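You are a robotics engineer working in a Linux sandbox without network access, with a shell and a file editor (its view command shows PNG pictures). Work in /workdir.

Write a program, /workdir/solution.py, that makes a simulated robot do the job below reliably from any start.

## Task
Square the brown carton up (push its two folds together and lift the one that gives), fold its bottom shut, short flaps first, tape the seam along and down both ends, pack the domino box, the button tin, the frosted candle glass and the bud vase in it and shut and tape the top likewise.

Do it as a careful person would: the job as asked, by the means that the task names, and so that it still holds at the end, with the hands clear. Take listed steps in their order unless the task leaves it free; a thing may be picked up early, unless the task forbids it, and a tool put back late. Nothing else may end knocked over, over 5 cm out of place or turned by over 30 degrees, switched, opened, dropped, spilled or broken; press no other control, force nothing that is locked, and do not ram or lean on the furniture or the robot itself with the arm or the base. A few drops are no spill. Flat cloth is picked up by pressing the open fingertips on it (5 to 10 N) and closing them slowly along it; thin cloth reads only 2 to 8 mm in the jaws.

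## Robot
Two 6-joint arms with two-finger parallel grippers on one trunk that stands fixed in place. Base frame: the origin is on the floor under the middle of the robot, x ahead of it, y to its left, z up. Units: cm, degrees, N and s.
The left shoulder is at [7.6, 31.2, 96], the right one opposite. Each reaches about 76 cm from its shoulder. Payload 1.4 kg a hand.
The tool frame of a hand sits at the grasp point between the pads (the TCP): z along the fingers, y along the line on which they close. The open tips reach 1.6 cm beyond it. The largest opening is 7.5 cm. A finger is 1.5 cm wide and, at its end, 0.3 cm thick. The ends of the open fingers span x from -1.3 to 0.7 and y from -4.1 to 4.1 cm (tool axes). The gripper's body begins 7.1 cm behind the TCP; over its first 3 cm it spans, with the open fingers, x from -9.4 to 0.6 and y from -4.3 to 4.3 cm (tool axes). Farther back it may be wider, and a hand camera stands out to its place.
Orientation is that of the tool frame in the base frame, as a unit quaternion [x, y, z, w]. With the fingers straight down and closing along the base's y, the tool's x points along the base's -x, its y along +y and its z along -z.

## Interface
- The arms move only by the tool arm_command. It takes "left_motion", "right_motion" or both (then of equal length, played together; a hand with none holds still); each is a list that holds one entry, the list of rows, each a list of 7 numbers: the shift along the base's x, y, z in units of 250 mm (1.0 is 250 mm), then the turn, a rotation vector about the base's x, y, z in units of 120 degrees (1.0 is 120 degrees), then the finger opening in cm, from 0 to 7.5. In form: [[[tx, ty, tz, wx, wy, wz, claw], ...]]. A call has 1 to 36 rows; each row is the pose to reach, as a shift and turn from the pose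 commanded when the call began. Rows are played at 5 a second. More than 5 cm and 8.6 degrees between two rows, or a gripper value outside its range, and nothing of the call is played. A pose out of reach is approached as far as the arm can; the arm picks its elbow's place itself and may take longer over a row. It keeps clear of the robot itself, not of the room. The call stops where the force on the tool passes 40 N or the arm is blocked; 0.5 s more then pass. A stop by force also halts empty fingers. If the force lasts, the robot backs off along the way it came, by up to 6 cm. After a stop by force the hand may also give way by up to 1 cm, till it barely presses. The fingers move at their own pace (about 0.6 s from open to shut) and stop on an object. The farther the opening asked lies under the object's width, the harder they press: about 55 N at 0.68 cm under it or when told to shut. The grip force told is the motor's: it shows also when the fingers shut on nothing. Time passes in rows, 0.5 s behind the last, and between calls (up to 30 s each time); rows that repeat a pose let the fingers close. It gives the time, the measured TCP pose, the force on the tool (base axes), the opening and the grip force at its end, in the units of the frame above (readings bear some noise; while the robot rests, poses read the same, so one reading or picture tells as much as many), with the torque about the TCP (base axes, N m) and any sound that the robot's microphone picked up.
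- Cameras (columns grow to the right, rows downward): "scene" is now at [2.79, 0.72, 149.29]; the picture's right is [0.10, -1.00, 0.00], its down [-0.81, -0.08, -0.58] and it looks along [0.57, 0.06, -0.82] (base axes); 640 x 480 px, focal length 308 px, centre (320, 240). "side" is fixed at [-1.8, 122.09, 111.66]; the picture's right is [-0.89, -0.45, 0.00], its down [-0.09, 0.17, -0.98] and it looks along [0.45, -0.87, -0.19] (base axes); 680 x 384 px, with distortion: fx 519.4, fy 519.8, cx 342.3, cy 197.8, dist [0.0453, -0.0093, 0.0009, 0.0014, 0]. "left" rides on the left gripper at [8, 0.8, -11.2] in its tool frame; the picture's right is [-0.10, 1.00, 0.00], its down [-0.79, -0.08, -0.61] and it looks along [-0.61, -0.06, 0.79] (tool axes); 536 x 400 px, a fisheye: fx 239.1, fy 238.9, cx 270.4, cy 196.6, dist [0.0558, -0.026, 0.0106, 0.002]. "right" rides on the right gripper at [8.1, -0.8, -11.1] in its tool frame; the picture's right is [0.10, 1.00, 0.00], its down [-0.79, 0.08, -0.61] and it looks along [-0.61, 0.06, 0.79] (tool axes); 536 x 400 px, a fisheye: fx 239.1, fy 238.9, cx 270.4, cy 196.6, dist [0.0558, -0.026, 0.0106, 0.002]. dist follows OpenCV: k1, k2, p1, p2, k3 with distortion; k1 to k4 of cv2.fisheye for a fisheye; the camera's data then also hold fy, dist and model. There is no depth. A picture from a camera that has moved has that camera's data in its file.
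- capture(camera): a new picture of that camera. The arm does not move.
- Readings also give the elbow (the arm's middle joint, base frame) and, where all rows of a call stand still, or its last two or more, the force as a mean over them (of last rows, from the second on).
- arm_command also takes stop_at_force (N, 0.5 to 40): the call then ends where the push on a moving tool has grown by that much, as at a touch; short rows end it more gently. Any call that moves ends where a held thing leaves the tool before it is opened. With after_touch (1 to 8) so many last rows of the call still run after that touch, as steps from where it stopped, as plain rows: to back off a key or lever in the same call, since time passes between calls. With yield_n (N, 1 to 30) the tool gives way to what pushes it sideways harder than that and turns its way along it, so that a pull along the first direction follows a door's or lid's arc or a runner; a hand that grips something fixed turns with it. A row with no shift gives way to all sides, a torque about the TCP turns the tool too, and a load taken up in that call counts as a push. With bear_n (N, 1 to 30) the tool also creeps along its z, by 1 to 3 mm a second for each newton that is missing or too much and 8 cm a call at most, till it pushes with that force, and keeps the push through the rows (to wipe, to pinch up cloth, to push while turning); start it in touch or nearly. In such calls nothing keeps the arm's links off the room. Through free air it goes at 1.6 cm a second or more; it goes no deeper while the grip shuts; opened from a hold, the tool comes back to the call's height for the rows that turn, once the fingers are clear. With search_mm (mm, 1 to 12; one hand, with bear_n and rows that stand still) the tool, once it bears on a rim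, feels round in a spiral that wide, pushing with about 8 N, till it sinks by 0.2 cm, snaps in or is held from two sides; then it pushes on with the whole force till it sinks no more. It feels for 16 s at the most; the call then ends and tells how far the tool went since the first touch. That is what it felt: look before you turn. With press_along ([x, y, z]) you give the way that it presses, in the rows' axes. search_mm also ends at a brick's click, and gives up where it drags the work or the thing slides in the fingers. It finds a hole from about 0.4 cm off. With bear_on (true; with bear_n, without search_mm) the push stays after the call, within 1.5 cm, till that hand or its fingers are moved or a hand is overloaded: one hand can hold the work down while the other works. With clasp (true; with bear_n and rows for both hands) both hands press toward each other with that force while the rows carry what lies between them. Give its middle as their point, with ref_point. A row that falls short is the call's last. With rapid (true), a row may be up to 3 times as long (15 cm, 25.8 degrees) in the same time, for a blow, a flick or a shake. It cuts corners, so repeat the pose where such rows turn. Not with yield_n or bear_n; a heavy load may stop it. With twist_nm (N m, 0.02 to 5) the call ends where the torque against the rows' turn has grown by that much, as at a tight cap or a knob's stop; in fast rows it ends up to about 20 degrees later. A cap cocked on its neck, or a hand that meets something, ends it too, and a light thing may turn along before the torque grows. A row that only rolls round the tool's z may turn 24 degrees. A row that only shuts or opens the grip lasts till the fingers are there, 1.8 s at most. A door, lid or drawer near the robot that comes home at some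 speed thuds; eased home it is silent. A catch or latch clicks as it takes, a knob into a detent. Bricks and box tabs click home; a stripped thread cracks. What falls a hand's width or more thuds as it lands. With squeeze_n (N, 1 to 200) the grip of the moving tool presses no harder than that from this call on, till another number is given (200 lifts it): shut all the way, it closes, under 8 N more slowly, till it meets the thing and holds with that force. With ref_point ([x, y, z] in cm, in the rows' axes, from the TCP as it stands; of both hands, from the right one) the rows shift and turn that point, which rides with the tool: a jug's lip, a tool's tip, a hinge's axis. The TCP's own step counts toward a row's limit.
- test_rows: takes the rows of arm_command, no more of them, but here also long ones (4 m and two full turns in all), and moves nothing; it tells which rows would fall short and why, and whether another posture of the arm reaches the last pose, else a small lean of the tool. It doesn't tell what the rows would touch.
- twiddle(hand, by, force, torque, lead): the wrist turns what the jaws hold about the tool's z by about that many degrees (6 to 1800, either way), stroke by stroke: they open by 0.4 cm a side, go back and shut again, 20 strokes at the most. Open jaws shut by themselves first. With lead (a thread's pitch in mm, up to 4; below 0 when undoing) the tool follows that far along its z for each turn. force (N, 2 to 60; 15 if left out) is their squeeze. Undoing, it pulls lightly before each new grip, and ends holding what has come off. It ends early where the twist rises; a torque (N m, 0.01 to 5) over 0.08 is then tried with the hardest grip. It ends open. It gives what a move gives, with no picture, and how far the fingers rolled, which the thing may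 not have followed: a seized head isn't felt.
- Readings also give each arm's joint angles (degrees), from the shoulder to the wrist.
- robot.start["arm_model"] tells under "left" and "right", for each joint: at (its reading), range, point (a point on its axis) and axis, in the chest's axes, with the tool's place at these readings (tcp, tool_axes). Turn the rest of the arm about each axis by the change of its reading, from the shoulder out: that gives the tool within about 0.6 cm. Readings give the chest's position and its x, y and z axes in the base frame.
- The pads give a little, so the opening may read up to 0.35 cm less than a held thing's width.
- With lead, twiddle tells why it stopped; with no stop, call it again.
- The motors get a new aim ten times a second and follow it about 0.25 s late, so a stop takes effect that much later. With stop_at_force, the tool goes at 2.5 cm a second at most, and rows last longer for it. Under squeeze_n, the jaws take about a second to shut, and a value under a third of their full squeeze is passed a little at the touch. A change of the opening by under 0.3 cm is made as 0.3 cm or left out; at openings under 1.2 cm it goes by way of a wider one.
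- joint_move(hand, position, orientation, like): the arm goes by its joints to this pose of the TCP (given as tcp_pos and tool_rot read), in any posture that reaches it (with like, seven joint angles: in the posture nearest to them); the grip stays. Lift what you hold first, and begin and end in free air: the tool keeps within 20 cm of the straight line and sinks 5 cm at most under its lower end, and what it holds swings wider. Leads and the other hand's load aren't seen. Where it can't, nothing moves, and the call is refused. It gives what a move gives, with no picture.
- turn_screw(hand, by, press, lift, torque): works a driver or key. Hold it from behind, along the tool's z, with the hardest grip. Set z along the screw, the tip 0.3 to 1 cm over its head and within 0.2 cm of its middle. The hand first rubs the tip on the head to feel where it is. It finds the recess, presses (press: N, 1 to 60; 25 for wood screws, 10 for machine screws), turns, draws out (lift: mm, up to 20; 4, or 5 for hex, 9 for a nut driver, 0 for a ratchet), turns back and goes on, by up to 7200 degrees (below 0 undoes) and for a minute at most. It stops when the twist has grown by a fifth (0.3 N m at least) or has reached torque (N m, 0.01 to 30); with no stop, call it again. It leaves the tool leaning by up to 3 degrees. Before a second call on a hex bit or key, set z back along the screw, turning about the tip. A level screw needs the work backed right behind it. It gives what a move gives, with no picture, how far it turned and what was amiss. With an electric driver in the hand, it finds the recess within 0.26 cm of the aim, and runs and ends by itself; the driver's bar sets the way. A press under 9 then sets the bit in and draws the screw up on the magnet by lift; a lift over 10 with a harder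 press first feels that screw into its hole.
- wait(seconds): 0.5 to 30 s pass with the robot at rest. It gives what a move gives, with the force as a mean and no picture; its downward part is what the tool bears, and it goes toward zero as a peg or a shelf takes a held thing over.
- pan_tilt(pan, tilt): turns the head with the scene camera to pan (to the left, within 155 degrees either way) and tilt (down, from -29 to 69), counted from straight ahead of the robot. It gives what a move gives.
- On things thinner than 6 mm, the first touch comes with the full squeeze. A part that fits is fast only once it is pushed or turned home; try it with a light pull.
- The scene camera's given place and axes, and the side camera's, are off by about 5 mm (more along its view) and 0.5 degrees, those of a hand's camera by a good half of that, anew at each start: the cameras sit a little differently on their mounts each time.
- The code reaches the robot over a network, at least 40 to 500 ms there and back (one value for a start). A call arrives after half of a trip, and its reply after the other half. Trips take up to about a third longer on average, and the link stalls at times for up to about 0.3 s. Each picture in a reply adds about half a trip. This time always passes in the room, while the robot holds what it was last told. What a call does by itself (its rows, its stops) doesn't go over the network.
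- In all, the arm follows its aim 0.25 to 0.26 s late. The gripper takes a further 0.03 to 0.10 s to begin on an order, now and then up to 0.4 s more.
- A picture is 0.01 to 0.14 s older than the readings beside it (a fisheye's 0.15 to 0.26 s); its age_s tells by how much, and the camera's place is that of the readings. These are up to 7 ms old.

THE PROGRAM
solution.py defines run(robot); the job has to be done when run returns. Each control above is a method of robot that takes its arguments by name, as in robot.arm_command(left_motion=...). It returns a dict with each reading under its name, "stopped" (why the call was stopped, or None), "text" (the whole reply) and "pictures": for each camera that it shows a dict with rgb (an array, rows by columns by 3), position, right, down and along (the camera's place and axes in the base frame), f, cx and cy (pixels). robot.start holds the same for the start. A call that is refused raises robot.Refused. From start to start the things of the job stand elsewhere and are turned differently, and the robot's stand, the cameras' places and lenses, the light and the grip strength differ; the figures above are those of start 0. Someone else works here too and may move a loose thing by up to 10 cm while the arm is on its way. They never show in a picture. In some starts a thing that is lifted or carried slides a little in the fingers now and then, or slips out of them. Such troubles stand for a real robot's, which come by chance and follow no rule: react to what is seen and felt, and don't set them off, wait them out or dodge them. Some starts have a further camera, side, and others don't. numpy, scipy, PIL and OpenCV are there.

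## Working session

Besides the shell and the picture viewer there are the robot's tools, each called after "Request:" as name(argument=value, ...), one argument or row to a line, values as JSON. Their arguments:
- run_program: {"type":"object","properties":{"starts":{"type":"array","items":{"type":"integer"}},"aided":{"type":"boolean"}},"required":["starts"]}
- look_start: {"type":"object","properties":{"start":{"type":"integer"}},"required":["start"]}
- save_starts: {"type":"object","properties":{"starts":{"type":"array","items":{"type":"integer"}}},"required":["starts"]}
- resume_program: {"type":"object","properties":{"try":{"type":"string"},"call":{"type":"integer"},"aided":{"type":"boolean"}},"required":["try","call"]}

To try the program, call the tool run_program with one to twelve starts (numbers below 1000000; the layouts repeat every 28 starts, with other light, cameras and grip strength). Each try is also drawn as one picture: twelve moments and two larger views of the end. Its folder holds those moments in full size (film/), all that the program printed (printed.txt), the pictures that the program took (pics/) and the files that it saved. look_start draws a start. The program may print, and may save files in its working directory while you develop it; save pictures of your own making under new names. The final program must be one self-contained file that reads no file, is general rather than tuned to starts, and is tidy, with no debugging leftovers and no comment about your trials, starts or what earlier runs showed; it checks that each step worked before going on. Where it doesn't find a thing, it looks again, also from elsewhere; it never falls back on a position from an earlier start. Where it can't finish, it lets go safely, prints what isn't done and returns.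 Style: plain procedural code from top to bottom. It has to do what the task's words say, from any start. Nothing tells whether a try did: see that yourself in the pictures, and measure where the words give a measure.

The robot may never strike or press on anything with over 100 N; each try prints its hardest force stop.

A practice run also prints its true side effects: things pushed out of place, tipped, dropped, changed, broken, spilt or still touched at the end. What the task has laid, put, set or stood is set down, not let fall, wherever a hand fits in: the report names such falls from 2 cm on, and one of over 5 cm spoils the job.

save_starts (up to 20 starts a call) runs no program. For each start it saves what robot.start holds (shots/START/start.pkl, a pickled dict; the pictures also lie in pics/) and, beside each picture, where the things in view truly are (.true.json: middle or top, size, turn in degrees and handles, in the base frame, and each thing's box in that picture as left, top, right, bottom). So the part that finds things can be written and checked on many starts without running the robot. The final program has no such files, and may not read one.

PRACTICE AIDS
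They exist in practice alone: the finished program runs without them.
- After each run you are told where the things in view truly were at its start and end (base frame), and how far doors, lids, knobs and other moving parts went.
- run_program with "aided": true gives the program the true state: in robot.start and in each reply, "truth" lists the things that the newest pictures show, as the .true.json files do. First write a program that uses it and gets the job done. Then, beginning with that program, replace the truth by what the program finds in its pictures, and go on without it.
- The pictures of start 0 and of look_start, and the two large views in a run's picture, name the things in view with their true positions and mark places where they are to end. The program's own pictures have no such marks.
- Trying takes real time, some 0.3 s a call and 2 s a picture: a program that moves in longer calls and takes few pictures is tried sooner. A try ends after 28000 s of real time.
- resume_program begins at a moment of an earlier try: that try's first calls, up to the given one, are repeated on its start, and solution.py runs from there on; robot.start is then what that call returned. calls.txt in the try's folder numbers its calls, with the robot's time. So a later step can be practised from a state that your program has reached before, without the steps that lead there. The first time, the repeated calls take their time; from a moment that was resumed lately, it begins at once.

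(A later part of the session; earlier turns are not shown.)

```bash
cd /workdir && cat src/40_carton.py src/42_turn.py
```

```text
# ---------------------------------------------------------------- making up the carton

def drag(middle, to, spin):
    """Presses on the flat carton with both hands and slides it over the table. A hand that trails pulls harder."""
    def spot(hand, f):
        return middle + f * (to - middle) + rot(Z, (f - 0.5) * spin) @ Y * 10 * SIDE[hand] + Z

    def hand_at(hand, f, up=0.0, push=0 * Z):
        outward = spot(hand, f) - vec(6, 30 * SIDE[hand], TABLE + 1)
        return tips_at(hand, spot(hand, f) + up * Z, leaning(unit(outward), 8), 0, push)
    move(**{hand: swing(hand, hand_at(hand, 0, 16)) for hand in SIDE})
    move(**{hand: hand_at(hand, 0, 2.5) for hand in SIDE})
    move(**{hand: hand_at(hand, 0, 0, -6 * Z) for hand in SIDE}, speed=4)
    landed = {hand: fingertips(hand) - spot(hand, 0) for hand in SIDE}
    pull = {hand: capped(spot(hand, 1) - spot(hand, 0), 3) for hand in SIDE}
    for f in (0.25, 0.5, 0.75, 1, 1, 1):
        move(**{hand: hand_at(hand, f, 0, pull[hand] - 6.5 * Z) for hand in SIDE}, speed=7)
        for hand in SIDE:
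            pull[hand] = capped(pull[hand] + vec(0.9, 0.9, 0) * (spot(hand, f) + landed[hand] - fingertips(hand)), 6)
    move(**{hand: [hand_at(hand, 1, 0, -4 * Z), hand_at(hand, 1, 2), hand_at(hand, 1, 16)] for hand in SIDE}, speed=15)


def square_up(middle, A, widths):
    """Pushes the two folds together and lifts the right one, which gives.

    The lower finger of each hand rests on the table, so the opening sets the height at which the upper one meets
    its fold."""
    along = A[:, 1]
    R = {hand: A @ rot(X, -28 * SIDE[hand]) @ DOWN for hand in SIDE}
    width = dict(zip(SIDE, widths))

    def before(hand, up):
        return tips_at(hand, middle + SIDE[hand] * (20.5 + 0.44 * width[hand]) * along + up * Z, R[hand], width[hand])

    def pushing(hand, p, push):
        return (*loaded(hand, p, R[hand], push), width[hand])

    def arc(angle):
        return right + 15 * (along * (1 - cos(angle)) + Z * sin(angle))

    def squeeze(*steps):
        move(left=[pushing('left', left, -force * along - 5 * Z) for angle, force in steps],
             right=[pushing('right', arc(angle), force * unit(left - arc(angle))) for angle, force in steps], speed=7)
        angles()
    move(**{hand: swing(hand, before(hand, 17)) for hand in SIDE})
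    move(**{hand: before(hand, 2.4) for hand in SIDE})
    move(**{hand: before(hand, -0.4) for hand in SIDE}, speed=3)
    left, right = (pose(hand)[0] for hand in SIDE)
    move(left=pushing('left', left, -along - 5 * Z),
         right=[pushing('right', right + far * along, 2.5 * along - 3 * Z) for far in (0, 4.2)], speed=4)
    left, right = (vec(*pose(hand)[0][:2], p[2]) for hand, p in zip(SIDE, (left, right)))
    squeeze((0, 12), (3, 22), (10, 22), (16, 16), (24, 13))
    squeeze((32, 11), (44, 9), (56, 7), (70, 6), (84, 5))
    squeeze((70, 2), (55, 1), (42, 0))
    move(right=[shifted('right', 4 * Z - 3 * along), shifted('right', 9 * Z - 4 * along)],
         left=[before('left', 2), before('left', 17)], speed=12)


def pinch(hand, force):
    """Shuts the fingers on one layer of card."""
    width = grip(hand, 0, force); angles()
    if not 0.12 < width < 0.55:
        raise Trouble('a flap was missed')


def flap_grip(root, A, slope, lean=54):
    """The right hand's pose on the flap that points to the robot from root and rises by slope."""
    d = A @ rot(Y, slope) @ X
    return root - 5.0 * d, frame(d * cos(lean) + A[:, 1] * sin(lean), d)


def stand_up(root, A, end):
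    """Pinches the upper bottom flap of the lying carton and stands it bottom up. The hand keeps its hold.

    The wrist cannot come level with the flap, so the hand rises while it shuts and the carton tilts into its grip."""
    B, R = A @ rot(Y, 42), flap_grip(root, A, 42)[1]

    def under(ahead, up, width):
        return root + A @ vec(ahead - 7.5, 0, up) + B @ vec(2.8, 0, width / 2), R, width
    move(right=swing('right', under(-6, 9, 7.5)))
    move(right=[under(-5.5, 0.7, 7.5), under(0.3, 0.3, 7.5), under(0.3, 0.5, 4.4)], speed=7); angles()
    move(right=[under(1.5, 3.5, 3.2), under(2.7, 6.5, 2.2), under(4, 9.5, 0), under(5, 12.5, 0)], speed=8, squeeze_n=200); angles()
    pinch('right', 200)
    move(right=[(*flap_grip(vec(*root[:2], TABLE + 22), A, 65), 0), (*flap_grip(end + vec(-5, 0, 5), np.eye(3), 90), 0),
                (*flap_grip(end + vec(-1, 0, 3), np.eye(3), 95), 0)], speed=8, turn=30); angles()
    move(right=[(*flap_grip(end + by, np.eye(3), slope), 0) for by, slope in ((vec(-1, 0, 1), 97), (-0.3 * Z, 95))], speed=4); angles()


# ---------------------------------------------------------------- folding flaps

def hinge(mid, A, side):
    """The middle of an upper flap's crease, and the way out from it."""
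    return mid + A @ (side * vec(7.67, 11.17, 0)) + Z * (5.1 if side[0] else 4.7), A @ side


def astride(hand, root, out, toward, lean, width, up=5.0, roll=0.0, push=(0, 0, 0)):
    """The pose with a finger on either side of a standing flap, rolled inward about its crease."""
    Q = rot(np.cross(out, Z), roll)
    return tips_at(hand, root + up * Q[:, 2], Q @ leaning(toward, lean), width, push)


def facing(hand, root, out, inward, up, lean, sideways=0.0, down=0.0, width=4.0):
    """The pose of a hand that comes from outside a wall, with its fingertips so far inward and up from the crease."""
    return tips_at(hand, root - inward * out + up * Z, leaning(-out, lean), width, -sideways * out - down * Z)


def on_flap(hand, root, out, angle, lean, force, width=4.0):
    """The pose with the fingertips on a flap that is folded in by angle, pushing square to it."""
    c, s, slope = cos(angle), sin(angle), max(angle, 24)
    return facing(hand, root, out, 5.7 * s - 0.5 * c, 5.7 * c + 0.5 * s, lean, force * cos(slope), force * sin(slope), width)


def push_flap(hand, root, out, angle, goal, leans, backing):
    """Pushes a flap on from an angle to the goal: harder where it holds back, farther out where the fingertips slip.

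    The hand's lean goes from the first of the leans to the second; backing gives the other hand's pose for a force
    and its slope. Gives the force that was needed at the end."""
    force, slip = 3.0, 0.0
    for _ in range(24):
        ahead = angle + 12
        aim = root + slip * (Z * cos(angle) - out * sin(angle))
        move(**{hand: on_flap(hand, aim, out, ahead, np.interp(ahead, (42, 80), leans), force),
                OTHER[hand]: backing(force, max(ahead, 24))}, speed=6); angles()
        tip = fingertips(hand) - root
        angle, lever = bearing((tip[2], -tip @ out)) + 5, np.hypot(tip[2], tip @ out)
        force, slip = max(2.0, force + 0.13 * (ahead - angle)), np.clip(slip + 0.5 * (5.4 - lever), 0, 2)
        print('    push', angle, force, lever, slip)
        if force > 15 or lever < 2.5:
            break
        if angle > goal:
            return force
    raise Trouble('a flap is stuck')


def take_far_flap(root, A, end):
    """Pinches the far flap of the carton that stands bottom up, and slides it into place. The hand keeps its hold."""
    p, R = flap_grip(root, A, 90)
    ajar = p + 1.5 * A[:, 0]
    move(right=swing('right', (ajar + 8 * Z, R, 7.5)))
    move(right=[(ajar, R, 7.5), (p, R, 3)], speed=7)
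    pinch('right', 200)
    move(right=(*flap_grip(end, np.eye(3), 95), 0), speed=6, turn=25)


def bend_walls(mid, shear):
    """With the right hand still on the far flap: takes the near one, and bends the walls over so that they stay open.

    The left hand goes in at the flap's middle, where the tube is wide, and opens it as it slides toward the corner."""
    def holds(shear, force=0.0, width=0.0, along=6.0, lean=42, up=4.5):
        across, push = 7.67 * rot(Z, shear) @ X, force * rot(Z, shear) @ Y
        return dict(left=astride('left', mid - across + vec(0, along, 5.1), -X, -Y, lean, width, up, push=-push),
                    right=(*loaded('right', *flap_grip(mid + across + 4.9 * Z, np.eye(3), 96), push), 0))

    def go(*steps, **how):
        move(**{hand: [holds(*step)[hand] for step in steps] for hand in SIDE}, **how); angles()
    move(left=swing('left', holds(shear, 0, 7.5, -0.5, 25, 11)['left']))
    go((shear, 0, 7.5, -0.5, 25), speed=8)
    go((max(shear, -48), 0, 2.6, 0, 25), (-32, 0, 1.6, 4, 36), (-28, 0, 1.6), speed=6)
    pinch('left', 200)
    go((-25, 2), (-10, 3), (10, 4), (28, 5), (45, 5), speed=5)
    go((30, 2), (15, 0), (0, 0), speed=5)
    grip('left', 5)
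    move(left=holds(0, 0, 5, up=12)['left'], speed=10); angles()


def fold_first(mid, angle):
    """With the right hand still on the far flap: sets the walls square, and folds the left flap, which keeps them so.

    A flap that still stands is first rolled in between the long ones in a pinch. Then it is pushed near the held
    corner. If it jams, the right hand rocks the tube to and fro through its square shape."""
    sway = itertools.cycle((-1, 1))

    def anchor(slope, push=0.0):
        return (*loaded('right', *flap_grip(mid + vec(7.67, 0, 4.9), np.eye(3), slope), push * vec(-0.4, 0.5, 0)), 0)
    root, out = hinge(mid, np.eye(3), Y)
    if angle < 16:
        flap = ('left', root + 2.8 * X, out, X, 50)
        ajar = ('left', root + 2.8 * X + (1 - 3.75 * sin(angle)) * out, out, X, 50, 7.5)
        move(left=swing('left', astride(*ajar, up=12)), right=anchor(99))
        move(left=astride(*ajar), speed=10)
        move(left=[astride(*flap, 4), astride(*flap, 2)], speed=4)
        pinch('left', 40)
        for roll in (16, 26, 35, 43):
            move(left=astride(*flap, 0, roll=roll), speed=6, turn=25); angles()
            if np.linalg.norm(rotvec(pose('left')[1] @ AIM['left'][1].T)) > 4.5:
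                break
        move(left=[astride(*flap, width, up, 0.45 * roll) for width, up in ((0, 5), (4, 5), (4, 12))], speed=8); angles()
    corner = root + 2.8 * X
    move(left=swing('left', facing('left', corner, out, -1, 11, 42)) + [facing('left', corner, out, -1, 5.8, 42)], right=anchor(97))
    push_flap('left', corner, out, 8, 72, (43, 43), lambda force, _: anchor(97, force * next(sway) if force > 4.5 else 0))
    move(left=[on_flap('left', corner, out, 35, 42, 0), facing('left', corner, out, 1, 10, 40)], right=anchor(97), speed=10); angles()
    crease_down(mid - 2 * X, np.eye(3), left=135)
    grip('right', 4)
    move(right=shifted('right', vec(0, -5, 6)), speed=12)


def fold(hand, mid, A, side, lean=42):
    """Pushes a flap over with one hand while the other, at this lean, backs the opposite wall.

    Till the crease has given, the hand is kept upright, so that its sloping side bears on the flap's rim."""
    other, (root, out), wall = OTHER[hand], hinge(mid, A, side), hinge(mid, A, -side)

    def backing(force, slope=0.0):
        return facing(other, *wall, -0.5, -1.2, lean, force * cos(slope), width=6)
    above, beside = facing(other, *wall, -4.5, 11, lean, width=6), facing(other, *wall, -3, -1.2, lean, width=6)
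    move(**{hand: swing(hand, facing(hand, root, out, -6, 11, 25)), other: swing(other, above)})
    move(**{hand: facing(hand, root, out, -5.5, 5.6, 16), other: beside})
    move(**{hand: on_flap(hand, root, out, -20, 11, 0), other: backing(0.5)}, speed=6)
    force = push_flap(hand, root, out, -20, 68, (10, 37), backing)
    move(**{hand: on_flap(hand, root - 0.4 * out, out, 92, 38, max(8, force + 2.5)), other: backing(0.5)}, speed=6); angles()
    move(**{hand: [on_flap(hand, root, out, 50, 45, 0), facing(hand, root, out, -2, 11, 45)], other: [beside, above]}, speed=12)
    angles()


def crease_down(mid, A, **depths):
    """Each of the named hands bends the half folded short flap on its side so far down; bent far, it stays level."""
    flaps = {hand: (hand, *hinge(mid, A, SIDE[hand] * Y)) for hand in depths}
    down = ((35, 42, 0), (60, 40, 1), (80, 38, 3), (97, 36, 4), (115, 32, 4), (135, 26, 4))
    move(**{hand: swing(hand, facing(*flaps[hand], 1, 10, 40)) for hand in depths})
    move(**{hand: [on_flap(*flaps[hand], *step) for step in down if step[0] <= depths[hand]] for hand in depths}, speed=6); angles()
    for hand in depths:
        if depths[hand] > 135:
            move(**{hand: [on_flap(*flaps[hand], *step) for step in ((152, 15, 4), (depths[hand], 9, 4))]}, speed=6); angles()
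            move(**{hand: [on_flap(*flaps[hand], *step) for step in ((152, 15, 1), (130, 27, 1))]}, speed=10)
    move(**{hand: [on_flap(*flaps[hand], *step, 0) for step in ((min(depths[hand] * 0.8, 110), 32), (75, 36), (40, 40))]
            + [facing(*flaps[hand], -4, 12, 40)] for hand in depths}, speed=12); angles()


def turn_carton(mid, A, to, B):
    """Pinches the near long flap with the left hand, and slides and turns the carton over the table."""
    def on_way(f, width, up=5.0):
        Q = turned(f * rotvec(B @ A.T)) @ A
        root, out = hinge(mid + f * (to - mid), Q, -X)
        return astride('left', root + 4 * Q[:, 1], out, -Q[:, 1], 42, width, up)
    move(left=swing('left', on_way(0, 7, 11)))
    move(left=on_way(0, 7, 4), speed=8)
    pinch('left', 40)
    move(left=[on_way(f, 0, 4.2) for f in (0.25, 0.5, 0.75, 1)], speed=8, turn=25); angles()
    grip('left', 5); angles()
    move(left=on_way(1, 5, 12), speed=10)


def spread_long(mid, A):
    """Bends both long flaps outward, because one that leans in bars the short flaps."""
    flaps = {}
    for hand, s in SIDE.items():
        root, out = hinge(mid, A, -s * X)
        flaps[hand] = (hand, root + 4.5 * s * A[:, 1], out, -s * A[:, 1], 42)

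    def go(*steps, **how):
        move(**{hand: [astride(*flaps[hand], *step) for step in steps] for hand in SIDE}, **how); angles()
    move(**{hand: swing(hand, astride(*flaps[hand], 7, 11)) for hand in SIDE})
    go((7, 4), speed=8)
    for hand in SIDE:
        pinch(hand, 200)
    go((0, 4, -12), (0, 4, -24), (0, 4, -24), speed=6, turn=25)
    go((0, 4, -6), (5, 4, -6), (5, 4, -6), (5, 12, 0), speed=8)


def catch_short(mid, A, angle):
    """Keeps both short flaps down under the left hand's sloping edge, and rolls the far flap in over them from an angle."""
    root, out = hinge(mid, A, X)
    flap = ('right', root - 7.5 * A[:, 1], out, A[:, 1], 62)
    R, edge = frame(-rot(Z, min(-18, bearing(A[:, 0]) - 6)) @ Y * sin(42) - Z * cos(42), Z), vec(-5.1, 0, -2.2)

    def bridge(along, up, down=0.0):
        return (*loaded('left', mid + A @ vec(-3.5, along, 4.7 + up) - R @ edge, R, -down * Z, edge), 0)

    def roll(to):
        move(right=astride(*flap, 0, 4.5, to, push=-3 * Z - 2 * out), speed=6, turn=25); angles()
        if np.linalg.norm(rotvec(pose('right')[1] @ AIM['right'][1].T)) > 20:
            raise Trouble('the far flap is stuck')
    move(left=swing('left', bridge(1, 12)), right=swing('right', astride(*flap, 7, 11, angle)))
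    move(left=[bridge(1, 4.8), bridge(0, 2, 3), bridge(0, -0.7, 5)], right=astride(*flap, 7, 4.5, angle), speed=6); angles()
    pinch('right', 200)
    roll(24)
    roll(42)
    move(left=[bridge(0, 3), bridge(3, 13)], speed=8); angles()
    roll(55)
    roll(66)
    move(right=[astride(*flap, 0, 4.5, 36), astride(*flap, 3, 4.5, 34), astride(*flap, 3, 12, 25)], speed=8); angles()


# ---------------------------------------------------------------- turning the carton over

def on_corner(hand, at, Q, pitch, gap, push):
    """The pose with the outer pad on a long wall, so far from the point at; the other finger is before the end wall."""
    s = SIDE[hand]
    B = Q @ rot(Y, pitch) @ rot(Z, -42 * s)
    R = frame(B[:, 0], -B[:, 2])
    tip = at + s * gap * Q[:, 1]
    p = tip - 1.6 * B[:, 0] - 3.0 * s * B[:, 1]
    return (*loaded(hand, p, R, push * (0.1 * Z - s * Q[:, 1]), R.T @ (tip - p)), 6.0)


def steer(mid, A, to, B):
    """Takes the long walls of the folded carton between the hands' outer pads, and slides and turns it over the table."""
    def at(hand, f, up, gap, push):
        Q = turned(f * rotvec(B @ A.T)) @ A @ rot(Z, -90)
        return on_corner(hand, mid + f * (to - mid) + up * Z, Q, 70, gap, push)

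    def go(*steps, **how):
        move(**{hand: [at(hand, *step) for step in steps] for hand in SIDE}, **how); body()
    move(**{hand: swing(hand, at(hand, 0, 15, 11, 0)) + [at(hand, 0, 7, 10.5, 0)] for hand in SIDE})
    go((0, 3.2, 10, 0), (0, 3.2, 7.9, 0), (0, 3.2, 7.9, 4), speed=5)
    go(*[(f, 3.2, 7.9, 4) for f in (0.25, 0.5, 0.75, 1, 1)], speed=6, turn=20)
    go((1, 3.2, 7.9, 0), (1, 3.6, 10, 0), (1, 15, 11, 0), speed=10)


def tip_over(mid, A, to):
    """Lifts the near end of the bottom-up carton between both hands, and stands the carton on its far end."""
    Q = A @ rot(Z, -90)
    ahead = Q[:, 0]

    def go(*steps, **how):
        move(**{hand: [on_corner(hand, at, Q, *step) for at, *step in steps] for hand in SIDE}, **how)
    start, end = mid - 7.3 * ahead + 0.5 * Z, vec(*to[:2], TABLE + 18.7)
    move(**{hand: swing(hand, on_corner(hand, start - 3 * ahead + 12 * Z, Q, 45, 11, 0)) for hand in SIDE})
    go((start - 2.5 * ahead + 4 * Z, 25, 10, 0), speed=10)
    go((start - 2.3 * ahead + 0.5 * Z, 16, 9.7, 0), speed=6)
    go(*[(start + 0.5 * ahead, 14, gap, push) for gap, push in ((9, 0), (7.9, 0), (7.9, 4))], speed=4); body()
    for f, up in ((0.1, 4), (0.3, 7), (0.5, 8), (0.75, 6), (1, 2.5)):
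        go((start + f * (end - start) + up * Z, 14 + 76 * f, 7.9, 4.5), speed=8, turn=25); body()
    go((end - 0.5 * Z, 90, 7.9, 4), speed=4); body()
    go((end, 90, 7.9, 0), (end + Z, 90, 10, 0), (end + 9 * Z, 70, 14, 0), speed=6); body()


def set_upright(root, A, to):
    """Pinches the upper short flap of the carton that stands on its end, and sets the carton on its bottom."""
    p, R = flap_grip(root, A, 8, 35)
    back = p - 7 * R[:, 2]
    move(right=swing('right', (back + 6 * Z, R, 7.5)))
    move(right=[(back + 0.5 * Z, R, 7.5), (p + 0.5 * Z, R, 7.5)], speed=8); body()
    pinch('right', 30); body()
    B, half = rot(Z, -90), rot(Z, (bearing(A[:, 0]) - 90) / 2)
    end = vec(*to[:2], TABLE + 10.05) + 11.17 * B[:, 0]
    steps = ((root + 5 * Z, A, 20), ((root + end) / 2 + 10 * Z, half, 60), (end + 6 * Z, B, 95))
    for step in steps:
        move(right=(*flap_grip(*step, 35), 0), speed=8, turn=30); body()
    move(right=(*flap_grip(end - 0.4 * Z, B, 92, 35), 0), speed=4); body()
    grip('right', 4)
    move(right=shifted('right', 8 * Z), speed=10); body()
```

```bash
cd /workdir && cat src/45_tape.py src/60_job.py
```

```text
# ---------------------------------------------------------------- the tape gun

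# Points in the gun's own axes: toward its nose, toward its roll, and up as it lies on the table.
HANDLE = vec(-5.3, -1.72, -0.7)
ROLLER = vec(14.1, -5.1, 0)
# The two holds on the gun: the point that is gripped, and the tool's axes.
CARRYING = (vec(-8.5, -1.72, -0.7), DOWN)
WORKING = (HANDLE, rot(Y, -10) @ DOWN @ rot(Z, 180))
ASIDE = -0.3 * X        # how far across the seam the left hand has to aim, as far as that has been felt


def gun_grasp(place, point, axes):
    B = rot(Z, place[1])
    return vec(*place[0][:2], TABLE + 2.6) + B @ point, B @ axes


def gun_at(mid, A, spot, tilt, ahead=0.0, down=0.0, roller=ROLLER):
    """The pose with the roller at a spot (across, along, up) of the carton, pushing along the seam and down.

    Where the arm would be nearly stretched, the gun is tilted less."""
    for slope in tilt - np.arange(11):
        nose, roll = A @ vec(0, -cos(slope), -sin(slope)), A @ vec(0, -sin(slope), cos(slope))
        B = np.column_stack([nose, roll, np.cross(nose, roll)])
        p, R = mid + A @ spot + B @ (HANDLE - roller), B @ WORKING[1]
        if joints_for('right', p, R)[0][2] > 48:
            break
    return (*loaded('right', p, R, ahead * A[:, 1] - down * Z, WORKING[1].T @ (roller - HANDLE)), 0)


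def on_gun(points):
    """Where the arm's readings put these points of the gun in the hand."""
    p, R = pose('right')
    return p + (points - HANDLE) @ WORKING[1] @ R.T


def roller_astray(pic, A):
    """How far from where the arm's readings put it a picture shows the band of yellow tape under the roller."""
    band = on_gun(ROLLER + rounded((0.3, -2.4), (0.3, 2.4), middle=(0.85, -0.7)))
    view = zoomed(pic, band, 5, 220)
    yellow = np.clip(-6 * view['tints'][..., 1] - 2, -1, 1)

    def worth(off):
        inside = paint(view, [band + A @ vec(*off, 0)]) > 0
        return yellow[inside].sum() / max(inside.sum(), 1) - spill(yellow, inside) - 0.003 * np.linalg.norm(off) ** 3
    starts = itertools.product((-2, 0, 2), range(-3, 4))
    off, shows = max((climb(worth, start, vec(0.8, 0.8)) for start in starts), key=lambda found: found[1])
    print('roller', off, shows * 10)
    return vec(*off, 0) * (shows > 0.1)


def tape_missing(mid, A):
    """How many cm of the seam and of the near end show no tape."""
    pic = picture('scene')
    line = [(0, along, 5.6) for along in np.arange(-10.5, 10.6, 0.5)] + [(0, 11.4, up) for up in np.arange(2, 4.6, 0.5)]
    spots = mid + (np.array(line)[:, None] + np.arange(-1.0, 1.1, 0.5)[:, None] * X) @ A.T
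    tape = sample(likeness(pic['tints'], 'orange'), project(pic, spots))
    print('tape', ''.join('%d' % np.clip(5 * (v + 1), 0, 9) for v in tape.mean(1)))
    return 0.5 * (tape.mean(1) < 0.3).sum()


def tape(mid, A, strokes):
    """Holds the flaps shut and runs the gun up the far end, along the seam and down the near end.

    The stroke is added to strokes once the far end is taped. Before each edge the push is taken off, or the soft
    arm would fling the roller over it."""
    roller = ROLLER.copy()  # where the roller truly is in the gun's axes, as far as that has been seen and felt
    trim = np.zeros(3)      # how much farther the arm has to be sent to get it to a spot
    sounds = []

    def go(along, up, tilt, ahead=0.0, down=0.0, free=(0, 0)):
        spot, droop = vec(0, along, up), 3 * (roller - ROLLER)[1]
        sounds.append(move(right=gun_at(mid, A, spot + trim, tilt + droop, ahead, down, roller), speed=5, turn=20))
        at = A.T @ (on_gun(roller) - mid)
        trim[:] = np.clip(trim + np.clip(spot - at, -2, 2) * vec(0.4, *free), -2.5, 2.5)
        roll_log((along, up, tilt, ahead, down), at, trim, sounds[-1] + ' ' + str(roller - ROLLER))
        if abs(at[0]) > 3 or (down > 3 and (at[2] < 4 or at[1] < along - 2.5)):
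            raise Trouble('the roller has left the seam')
        return at

    def truly_off(by):
        roller[:] += WORKING[1] @ pose('right')[1].T @ A @ by

    def astride_seam(along, up, down, width, lean, ahead=0.0):
        return tips_at('left', mid + A @ (ASIDE + vec(0, along, up)), leaning(-A @ rot(Z, -24) @ Y, lean), width, ahead * A[:, 1] - down * Z)

    def beside_seam(across, up, down, lean, ahead=0.0):
        return tips_at('left', mid + A @ vec(across, -2, up), leaning(-A[:, 0], lean), 6, ahead * A[:, 1] - down * Z)

    # Shut the flaps, and see where the carton and the roller have got to.
    move(left=swing('left', astride_seam(5.5, 16, 0, 7.5, 34)))
    move(left=[astride_seam(5.5, *step) for step in ((9.5, 0, 7.5, 34), (7.5, 10, 7.5, 34), (6, 16, 6, 34), (6, 18, 5.5, 34, -1.5))], speed=6); angles()
    across, _, up = A.T @ (fingertips('left') - mid) - ASIDE
    print('press', across, up, ASIDE[0])
    move(right=swing('right', gun_at(mid, A, vec(-14, -12, 12), 72)), speed=12, turn=30)
    move(right=gun_at(mid, A, vec(-8.5, -12, 9), 77), speed=5)
    call('wait', seconds=1)
    pic = picture('scene')
    _, shows, numbers = fit_carton(pic, vec(*carton_numbers()[:4], 90, 90, 90, 90))
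    print('held', shows * 10, numbers, numbers[:3] - carton_numbers()[:3])
    if shows < 0.2 or (not strokes and (abs(across) > 2.2 or up < 3.8 or numbers[4:6].min() < 62)):
        ASIDE[0] = np.clip(ASIDE[0] - np.clip(across, -1, 1), -2.3, 1.7)
        raise Trouble('the flaps do not lie shut')
    expect(mid=numbers[:2], turn=numbers[2], flaps=[90, 90, 90, 90])
    mid, A = vec(*numbers[:2], mid[2]), rot(Z, numbers[2]); mark('aim')
    truly_off(roller_astray(pic, A) - (0.25, -0.5, 1.0)[len(strokes) % 3] * X)

    # The far end. Fresh tape is heard to rip off the roll; if it is not, the roller is too far to one side.
    go(-15, 8, 78)
    for dodge in (0, 1.1, -2.2):
        truly_off(dodge * X)
        go(-14.5, 0.4, 84)
        go(-14.5, -0.8, 84, free=(0, 0.6))
        sounds.clear()
        at, up = go(-12.6, -0.8, 84, 7), -0.8
        while at[2] < 3.5 and up < 8:
            up += 1.2 if at[2] < 1.5 else 0.7
            at = go(-12.6, up, 84, 7)
        if 'rip' in ''.join(sounds):
            break
        go(-13.5, up, 84)
    else:
        raise Trouble('the tape does not stick to the far end')
    strokes.append(mid)
    up = min(up, at[2] + 0.5)
    at = go(-12.6, up, 83, 1.5)
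    truly_off(np.clip(-12.3 - at[1], -1.5, 1) * (at[1] < -10.6) * Y)
    while at[2] < 5.8 and up < 12:
        up += 0.8
        at = go(-12.6, up, 83, 1.5)

    # The seam. Halfway, the left hand makes way for the gun.
    for _ in range(6):
        if go(-9.6, 6.9, 80, 0, 0.5, (0.5, 0))[1] > -10.3:
            break
    for along, tilt, down in ((-10.2, 77, 4), (-10.0, 75, 8), (-7.5, 73, 9)):
        go(along, 6.7, tilt, 0, down, (0.6, 0))
    move(left=astride_seam(6, 6, 14, 5.5, 47), speed=6, turn=20)
    at = go(-3, 6.7, 72, 0, 9, (0.6, 0))
    truly_off(vec(-0.15, 0, 6.5 - at[2])); mark('half')
    move(left=[astride_seam(7, 6, 0, 5.5, 47), astride_seam(8, 8.5, 0, 5.5, 47)], speed=8); angles()
    move(left=[shifted('left', 12 * A[:, 0], 6), beside_seam(13, 10, 0, 47)])
    move(left=[beside_seam(*step, 47) for step in ((6, 8, 0), (5.7, 6, 0), (5.7, 6, 17))], speed=6); angles()
    for along, tilt, down in ((3, 55, 9), (7, 46, 9), (10.2, 41, 8)):
        truly_off((6.5 - go(along, 6.7, tilt, 0, down, (0.6, 0))[2]) * Z)

    # The near end, with the left hand back by the seam, and a tilt that brings the blade to the tape.
    move(left=[beside_seam(*step) for step in ((5.7, 6, 0, 47), (5.7, 8, 0, 47), (2, 8, 0, 34), (2, 6, 0, 34), (2, 6, 20, 34),
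                                               (2, 6, 20, 34, 2.5))], speed=8); angles()
    go(11.0, 6.7, 40, 0, 3)
    truly_off(0.55 * X)
    for along, up in ((14.2, 6.9), (14.2, 3.8), (13.4, 3.4)):
        go(along, up, 38, free=(0.6, 0.6 * (up < 5)))
    for up, push in ((3.3, 3), (3.3, 7), (1.5, 7), (0.2, 7), (0.2, 7), (0.2, 7)):
        if go(12.6, up, 38 if up > 3 else 41, -push, 0, (0, 0.6))[2] < 0.7:
            break
    for tilt, push in ((46, 6), (51, 4.5), (55, 3)):
        if 'snap' not in ''.join(sounds).split('rip')[-1]:
            go(12.6, 0.3, tilt, -push)
    move(right=gun_at(mid, A, vec(0, 16, 2), 50, roller=roller), speed=5)
    move(right=[gun_at(mid, A, vec(0, 17, 13), 55), gun_at(mid, A, vec(-15, 9, 14), 48)], speed=12)
    move(left=[beside_seam(*step) for step in ((2, 6, 20, 34), (2, 6, 0, 34), (9, 15, 0, 47))], speed=8); angles()


# ---------------------------------------------------------------- the job

def choose_places():
    """Places for the work on the carton: within both arms' reach, on the table, and clear of the shakers."""
    (ahead, beside), flat, nearest = WORLD['tall shaker'][0][:2], CARTON['mid'], EDGES['near']
    folding = vec(max(42.0, nearest + 9.5), min(-3.5, beside - 21))
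    PLACES.update(flat=vec(np.clip(flat[0], max(43.5, nearest + 11.5), np.clip(nearest + 28, 45, 48)), beside - 34.5, TABLE),
                  folding=folding, packing=vec(max(43.0, folding[0]), folding[1]))
    for end, least, across in (('bottom', 46.0, min(0.0, beside - np.interp(ahead, (33, 39), (30.5, 20)))), ('top', nearest + 13, min(2.0, beside - 20))):
        PLACES[end] = vec(max(least, 6 + np.sqrt(49 ** 2 - (across + 30) ** 2)), across)


def gun_ease(place, hold):
    return ease('right', *gun_grasp(place, *hold), [side_wall()])


def gun_place(turns, *holds):
    """A place for the gun, as far right as the wall and the wrist allow for these holds."""
    ahead = max(32.0, EDGES['near'] + 12)
    for aside, turn in itertools.product(np.arange(13, 24, 0.5), turns):
        middle = vec(ahead, EDGES['right'] + aside, 0) - rot(Z, turn) @ HANDLE
        if min(gun_ease((middle, turn + off), hold) for hold in holds for off in (-6, 3)) > 1.2:
            return middle[:2], turn
    raise Trouble('there is no place for the tape gun')


def work_zones():
    """Blocks on the table that the carton and the hands are going to sweep."""
    start, turn, goal = vec(*CARTON['mid'][:2], TABLE), CARTON['turn'], PLACES['flat']
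    zones = [(start + f * (goal - start), rot(Z, (1 - f) * turn), vec(12.6, 18.7, 5)) for f in np.arange(1, 7) / 6]
    return zones + [(goal + 3.5 * X, np.eye(3), vec(8, 29, 5)), (vec(45.5, PLACES['folding'][1] + 1, TABLE), np.eye(3), vec(13, 17.5, 5)),
                    block_of('tape gun', PLACES['gun ready'])]


# Each of the following steps looks first. It tells that its work is done, or else it does the next part of it.

def survey():
    rest('left', 'right')
    call('pan_tilt', pan=0, tilt=55)
    look_for('carton')
    return True


def lay_out():
    see_carton()
    look_for('tape gun', 'tall shaker', *THINGS)
    choose_places()
    PLACES.update({'gun aside': gun_place([5], CARRYING), 'gun ready': gun_place(range(10, 60, 2), CARRYING, WORKING)}); print(PLACES)
    return True


def move_gun(place):
    """Lays the tape gun at one of its places. If it has come to lie a little askew there, the hand aims off the other way."""
    look_for('tape gun')
    middle, turn = found = WORLD['tape gun']
    to = PLACES.get(place, found)
    askew = wrap(turn - to[1])
    there = np.linalg.norm(middle[:2] - to[0][:2]) < 3 and abs(askew) < 15
    if there and (place != 'gun ready' or gun_ease(found, WORKING) > -0.5):
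        return True
    take('right', 'tape gun', *gun_grasp(found, *CARRYING))
    PLACES.setdefault('gun home', found)
    move(right=shifted('right', 4 * Z), speed=6)
    lower('right', *gun_grasp((to[0], to[1] - np.clip(askew, -10, 10) * there), *CARRYING))
    WORLD['tape gun'] = to
    rest('right')


def make_room():
    """Takes the things out of the way, as far as that can be done."""
    see_carton()
    look()
    zones = work_zones()
    in_the_way = [name for name in THINGS if min(gap_to_block(footprint(name), *zone) for zone in zones) < 1]
    return not (any(shift(name, zones) for name in in_the_way) or any(free_up(name, zones) for name in in_the_way))


def place_flat():
    mid, _ = see_carton()
    off, turn = PLACES['flat'][:2] - mid[:2], wrap(CARTON['turn'])
    if -2.5 < off[0] < 1.5 and abs(off[1]) < 1.5 and abs(turn) < 6:
        return True
    part = min(1.0, 38 / max(abs(turn), 1))
    to = vec(*(mid[:2] + part * off), TABLE)
    expect(mid=to, turn=turn * (1 - part))
    drag(vec(*mid[:2], TABLE), to, -part * turn)
    rest('left', 'right')


def prepare(name):
    """While the carton is still flat: puts a thing where it can be taken for packing, as far as that can be done."""
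    look_for(name)
    return packing_holds(name, later=True) or not (shift(name, work_zones(), handy_only=True) or free_up(name, work_zones()))


def open_carton(widths):
    """Squares the flat carton up, stands it bottom up, and folds the first short flap, which keeps it square."""
    mid, A = see_carton()
    shear, goal = CARTON['shear'], vec(*PLACES['folding'], TABLE + 12.6)
    across = 7.67 * rot(Z, shear) @ X
    if CARTON['stance'] is STANDING:
        if abs(shear) < 15 and CARTON['flaps'][2] > 55:
            return True
        take_far_flap(mid + A @ across + 5.1 * Z, A, goal + across + 5.1 * Z)
    elif shear > -70 and np.abs(mid - PLACES['flat'])[:2].max() < 7 and abs(wrap(CARTON['turn'])) < 20:
        expect(stance=STANDING, mid=goal, turn=0.0)
        stand_up(mid + A @ (LYING @ across - 5.1 * X), A, goal + across + 5.1 * Z)
    else:
        if place_flat():
            expect(mid=mid + 2 * A[:, 1], shear=-55.0)
            square_up(vec(*mid[:2], TABLE), A, next(widths))
            rest('left', 'right')
        return False
    expect(mid=goal, turn=0.0, shear=-5.0)
    if shear < -20:
        bend_walls(goal, shear); mark('bent')
    expect(shear=-2.0, flaps=[0, 0, 75, 0])
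    fold_first(goal, CARTON['flaps'][2])
    rest('left', 'right')


def in_place(mid, A, place, turn, slack, bring=turn_carton):
    """Tells whether the standing carton is at a place, within so many cm and degrees. If not, it is brought there.

    A flap and the arm give before the carton slides, so a short pull on a flap aims beyond the place."""
    off, askew = place - mid[:2], wrap(turn - CARTON['turn'])
    if np.linalg.norm(off) < slack[0] and abs(askew) < slack[1]:
        return True
    expect(mid=place, turn=turn)
    beyond = bring is turn_carton and abs(askew) < 25
    bring(mid, A, vec(*(place + beyond * capped(off, 1.8)), mid[2]), rot(Z, turn + beyond * np.clip(askew / 2, -3, 3)))
    rest('left', 'right')
    return False


def shut_short_flaps(begun):
    """Folds the short flaps in. At the top they cannot be bent far, so the far long flap has to keep them down."""
    mid, A = see_carton()
    (far, near, left, right), top = CARTON['flaps'], CARTON['shut']
    if min(left, right) > 70 and (far > 20 or not top):
        return True
    if not in_place(mid, A, PLACES['packing' if top else 'folding'], -3.0 * top, (4.5, 11 if top else 13)):
        return False
    begun.append('left' if left < 25 else 'right' if right < 25 else 'both')
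    if begun[-2:] == [begun[-1]] * 2 and min(left, right) < 25:
        begun.clear()
        spread_long(mid, A)
    elif left < 25:
        expect(flaps=[far, near, 50, right])
        fold('left', mid, A, Y)
    elif right < 25:
        expect(flaps=[far, near, left, 50])
        fold('right', mid, A, -Y, 30)
    elif top:
        expect(flaps=[far, near, 55, 75])
        crease_down(mid, A, left=97, right=135)
        expect(flaps=[29, near, 85, 85])
        catch_short(mid, A, np.clip(far - 4, 0, 20))
    else:
        expect(flaps=[far, near, 90, 90])
        crease_down(mid, A, left=165, right=165)
    rest('left', 'right')


def shut_long_flaps(folded):
    mid, A = see_carton()
    flaps, top = list(CARTON['flaps']), CARTON['shut']
    sides = [side for side in ((0, 1) if top else (1, 0)) if side not in folded or (flaps[side] < 43 and folded.count(side) < 3)]
    if not sides:
        return True
    if not folded and not in_place(mid, A, PLACES['top' if top else 'bottom'], TAPING, (3, 8)):
        return False
    flaps[sides[0]] = 48
    expect(flaps=flaps)
    fold(('left', 'right')[sides[0]], mid, A, (X, -X)[sides[0]])
    folded.append(sides[0])
    rest('left', 'right')


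def seal(strokes):
    """Tapes the flaps shut. While the tape leaves a gap, one more stroke is made a little to the side."""
    mid, A = see_carton()
    if strokes and min(CARTON['flaps'][:2]) > 70 and tape_missing(mid, A) < 1:
        return True
    if len(strokes) < 5 and in_place(mid, A, PLACES['top' if CARTON['shut'] else 'bottom'], TAPING, (3.5, 5), steer) and move_gun('gun ready'):
        take('right', 'tape gun', *gun_grasp(WORLD['tape gun'], *WORKING))
        move(right=shifted('right', 4 * Z), speed=6)
        move(right=shifted('right', 18 * Z), speed=12)
        tape(*see_carton(), strokes)
        set_down('right', *TAKEN['right'])
        rest('left', 'right')


def turn_over():
    """Stands the carton on its end, and from there on its bottom. If it slips from the hands, it lands farther off."""
    mid, A = see_carton()
    if CARTON['stance'] is ON_END:
        expect(stance=STANDING, mid=PLACES['packing'], turn=0.0)
        expect(turn=-60.0)
        set_upright(mid + 11.17 * Z - 4.7 * A[:, 0], A, PLACES['packing'])
    elif CARTON['shut']:
        return in_place(mid, A, PLACES['packing'], 0.0, (3.5, 10))
    elif in_place(mid, A, vec(48.5, PLACES['folding'][1] + 1), 88.0, (2.5, 7.5), steer):
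        end = PLACES['folding'] + vec(2, 2.5)
        for ahead in (50, 57, end[0]):
            expect(stance=ON_END, shut=True, mid=vec(ahead, end[1]), turn=CARTON['turn'] - 90, flaps=[0, 0, 0, 0])
        tip_over(mid, A, end)
    rest('left', 'right')


def pack(name):
    mid, A = see_carton()
    if name in PACKED or not in_place(mid, A, PLACES['packing'], 0.0, (4.5, 13)):
        return name in PACKED
    look_for(name)
    holds = packing_holds(name)
    print('pack hold', holds[:1])
    if holds:
        _, hand, hold = holds[0]
        take(hand, name, *grasp_pose(name, WORLD[name], hold))
        rise(hand, 0)
        put_in(hand, name, mid, A)
        rest(hand)
    elif not (shift(name, []) or free_up(name, [])):
        raise Trouble(f'there is no way to take hold of the {name}')


def insist(tries, step, *arguments):
    """Repeats a step till it finds its work done, and tells whether it did. After a mishap the hands let go first."""
    mishap = False
    for number in range(tries + 1):
        try:
            if mishap:
                withdraw()
            mishap = False
            if number < tries and step(*arguments):
                return True
        except Trouble as trouble:
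            print('Trouble:', trouble)
            mishap = True
    return False


def run(robot):
    dev_begin(robot)
    widths = itertools.cycle(((0.4, 1.3), (0.4, 1.05), (0.4, 1.55), (0.0, 1.3), (0.7, 1.3)))
    work = [('finding the carton', 3, survey),
            ('calibrating the arms', 3, calibrate),
            ('finding the things', 3, lay_out),
            ('laying the tape gun aside', 6, move_gun, 'gun aside'),
            ('making room', 12, make_room),
            ('sliding the flat carton into place', 8, place_flat),
            *[(f'laying the {name} ready', 6, prepare, name) for name in THINGS],
            ('making room', 6, make_room),
            ('squaring the carton up', 14, open_carton, widths),
            ('folding the short bottom flaps', 10, shut_short_flaps, []),
            ('folding the long bottom flaps', 10, shut_long_flaps, []),
            ('taping the bottom', 15, seal, []),
            ('turning the carton over', 11, turn_over),
            *[(f'packing the {name}', 9, pack, name) for name in THINGS],
            ('folding the short top flaps', 12, shut_short_flaps, []),
            ('folding the long top flaps', 10, shut_long_flaps, []),
            ('taping the top', 15, seal, [])]
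    while work and insist(*work[0][1:]):
        del work[0]
    undone = [task[0] for task in work]
    if not insist(6, move_gun, 'gun home'):
        undone.append('putting the tape gun back')
    print('Not done: ' + ', '.join(undone) if undone else 'The carton is packed and taped shut.')
```

```bash
cd /workdir && cat dev/main.py && cat dev/hooks.py | head -150 && cat pf.sh
```

```text
run = guarded(run)


# ================================================================ development hooks (not in the final program)
import json, pickle, traceback
np.set_printoptions(suppress=True, linewidth=250, precision=1)
DEV = {'n': 0, 'truth': {}, 'fresh': {}}
_log = open('log.txt', 'w')
_print = print


def print(*a):
    _log.write(' '.join(('%.1f' % x) if isinstance(x, (float, np.floating)) else str(x) for x in a) + '\n')
    _log.flush()


def _note(r):
    if r.get('truth') is not None:
        DEV['fresh'] = {t['name']: t for t in r['truth']}
        DEV['truth'].update(DEV['fresh'])


_STATE = ('AIM', 'SENT', 'HEADING', 'LAG', 'WORLD', 'LOAD', 'EDGES', 'CARTON', 'PLACES', 'PACKED', 'GREEN', 'FLAWS', 'SIZE', 'TRIED', 'TAKEN', 'GUESSES', 'STEP', 'MISSED', 'ASIDE')
STEP = {'done': 0, 'at': 0}
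_call = call


def _keep():
    with open('rec.pkl', 'ab') as f:
        pickle.dump({'n': DEV['n'], 'aim': AIM, 'r': {k: v for k, v in LINK['reply'].items() if k != 'pictures'}, 'truth': DEV['truth'], 'fresh': list(DEV['fresh']),
                     'state': {k: globals()[k] for k in _STATE if k in globals()}}, f)


def call(name, **kw):
    r = _call(name, **kw)
    DEV['n'] += 1
    _note(r)
    if name == 'arm_command':
        s = '#%d t=%.0f' % (DEV['n'], r['time'])
        for h in SIDE:
            if h + '_motion' in kw:
                p, R = pose(h)
                s += ' | %s %s e%s r%s F%s g%.2f' % (h[0].upper(), p, p - AIM[h][0], rotvec(R @ AIM[h][1].T).round(0), felt(h).round(0), opening(h))
        extra = [l[:150] for l in r['text'].split('\n') if not l.startswith(('left_', 'right_', 'time', 'chest', 'head', 'left joints', 'right joints', 'stop'))]
        print(s, (r['stopped'] or '')[:90], extra or '')
    else:
        print('#%d %s %s' % (DEV['n'], name, kw.get('camera', '')))
        _keep()
    return r


_move = move


def move(*a, **kw):
    try:
        return _move(*a, **kw)
    finally:
        _keep()


def mark(tag):
    print('MARK', tag, DEV['n'], 't=%.0f' % LINK['reply']['time'])
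    _keep()


def angles(tag=''):
    T = DEV['fresh']
    if not T:
        return
    f = lambda n: '%.0f' % T['brown carton ' + n]['now'] if 'brown carton ' + n in T else '-'
    w = [('%.1f' % (T[n]['now'] if 'back' not in n else 180 - T[n]['now'])) for n in T if 'wall' in n][:1]
    b = true_box() if 'brown carton' in T and 'brown carton back wall' in T else None
    if not w:
        return
    print('   ', tag, 'wall', *w, 'bot', *[f(s + ' bottom flap') for s in ('front', 'back', 'left', 'right')], *(['top'] + [f(s + ' top flap') for s in ('front', 'back', 'left', 'right')] if CARTON.get('shut') else []),
          *([b[0], b[1]] if b else []))


def true_box(near=0):
    T = DEV['truth']
    if 'brown carton back wall' not in T or 'brown carton' not in T:
        return None
    a, b = vec(*T['brown carton']['centre']), vec(*T['brown carton back wall']['centre'])
    return (a + b) / 2, near + wrap(bearing(b - a) - near, 180)


def tell(*names):
    for n, t in sorted(DEV['truth'].items()):
        if any(k in n + '$' for k in names):
            print('   ', n, *[('%s=%s' % (k[0], t[k])) for k in ('centre', 'yaw', 'tilt', 'now') if k in t])


def snap(camera):
    return call('capture', camera=camera)['pictures'][camera]


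def dev_begin(robot):
    begin(robot)
    _note(robot.start)
    if RESUME:
        import base64, zlib
        key = vec(*robot.start['left_tcp_pos'], *robot.start['right_tcp_pos'], robot.start['time'])
        e = pickle.loads(zlib.decompress(base64.b64decode(min(RESUME, key=lambda r: np.linalg.norm(key - r[0]))[1])))
        DEV['n'] = e['n']
        DEV['truth'] = {**e['truth'], **DEV['truth']}
        if 'state' in e:
            for k, v in e['state'].items():
                if k in ('PACKED', 'GUESSES', 'MISSED', 'ASIDE'):
                    globals()[k][:] = v
                elif k in globals():
                    globals()[k].update(v)
        STEP['at'] = 0
        for c in [CARTON] + GUESSES:
            if c:
                c['stance'] = next(s for s in (LYING, STANDING, ON_END) if np.allclose(s, c['stance']))
        for h in SIDE:
            LOAD[h] = LOAD[h] if LOAD[h][0] else EMPTY


def wall(n):
    return vec(*DEV['truth']['brown carton' + n]['centre'])


def body():
    T = DEV['truth']
    if not all('brown carton' + n in T for n in ('', ' back wall', ' left wall', ' right wall')):
        return
    m = (wall('') + wall(' back wall')) / 2
    y = unit(wall(' back wall') - wall(''))
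    fresh = [n for n in ('left', 'right') if 'brown carton %s wall' % n in DEV['fresh']]
    x = unit(m - wall(' left wall')) if 'right' not in fresh else unit(wall(' right wall') - m)
    print('    body', m, 'long', x.round(2).tolist(), 'across', y.round(2).tolist())


def roll_log(step, at, trim, words):
    print('ROLL', np.round(step, 1), '->', at, 'trim', trim, [words] if words else '')


_look = look


def look(*a):
    shown = _look(*a)
    T, out = DEV['fresh'], []
    for n in list(THINGS) + ['tall shaker', 'short shaker', 'tape gun']:
        t = T.get(n) or T.get('red ' + n)
        if n not in PACKED:
            e = '?' if not t or n not in WORLD else '%s%s' % ((WORLD[n][0][:2] - vec(*t['centre'][:2])).round(1).tolist(), '' if is_round(n) else ' %.0f' % wrap(WORLD[n][1] - t['yaw'], 360 if 'gun' in n else 180))
            out.append('%s%s %s' % (n.split()[0 if 'shaker' in n else -1], '' if n in shown else ' UNSEEN', e))
    print('    look', '; '.join(out))
for r in "$@"; do echo "== $r: $(grep -v '^#' runs/$r/log.txt | awk '/MARK 11/{exit} /wall/{w=$2; fl=$6; bk=$5} /push/{printf "%s@%s(w%s b%s) ", fl, $3, w, bk} /Trouble/{printf "%s ", $0}' | cut -c1-400)"; done
```

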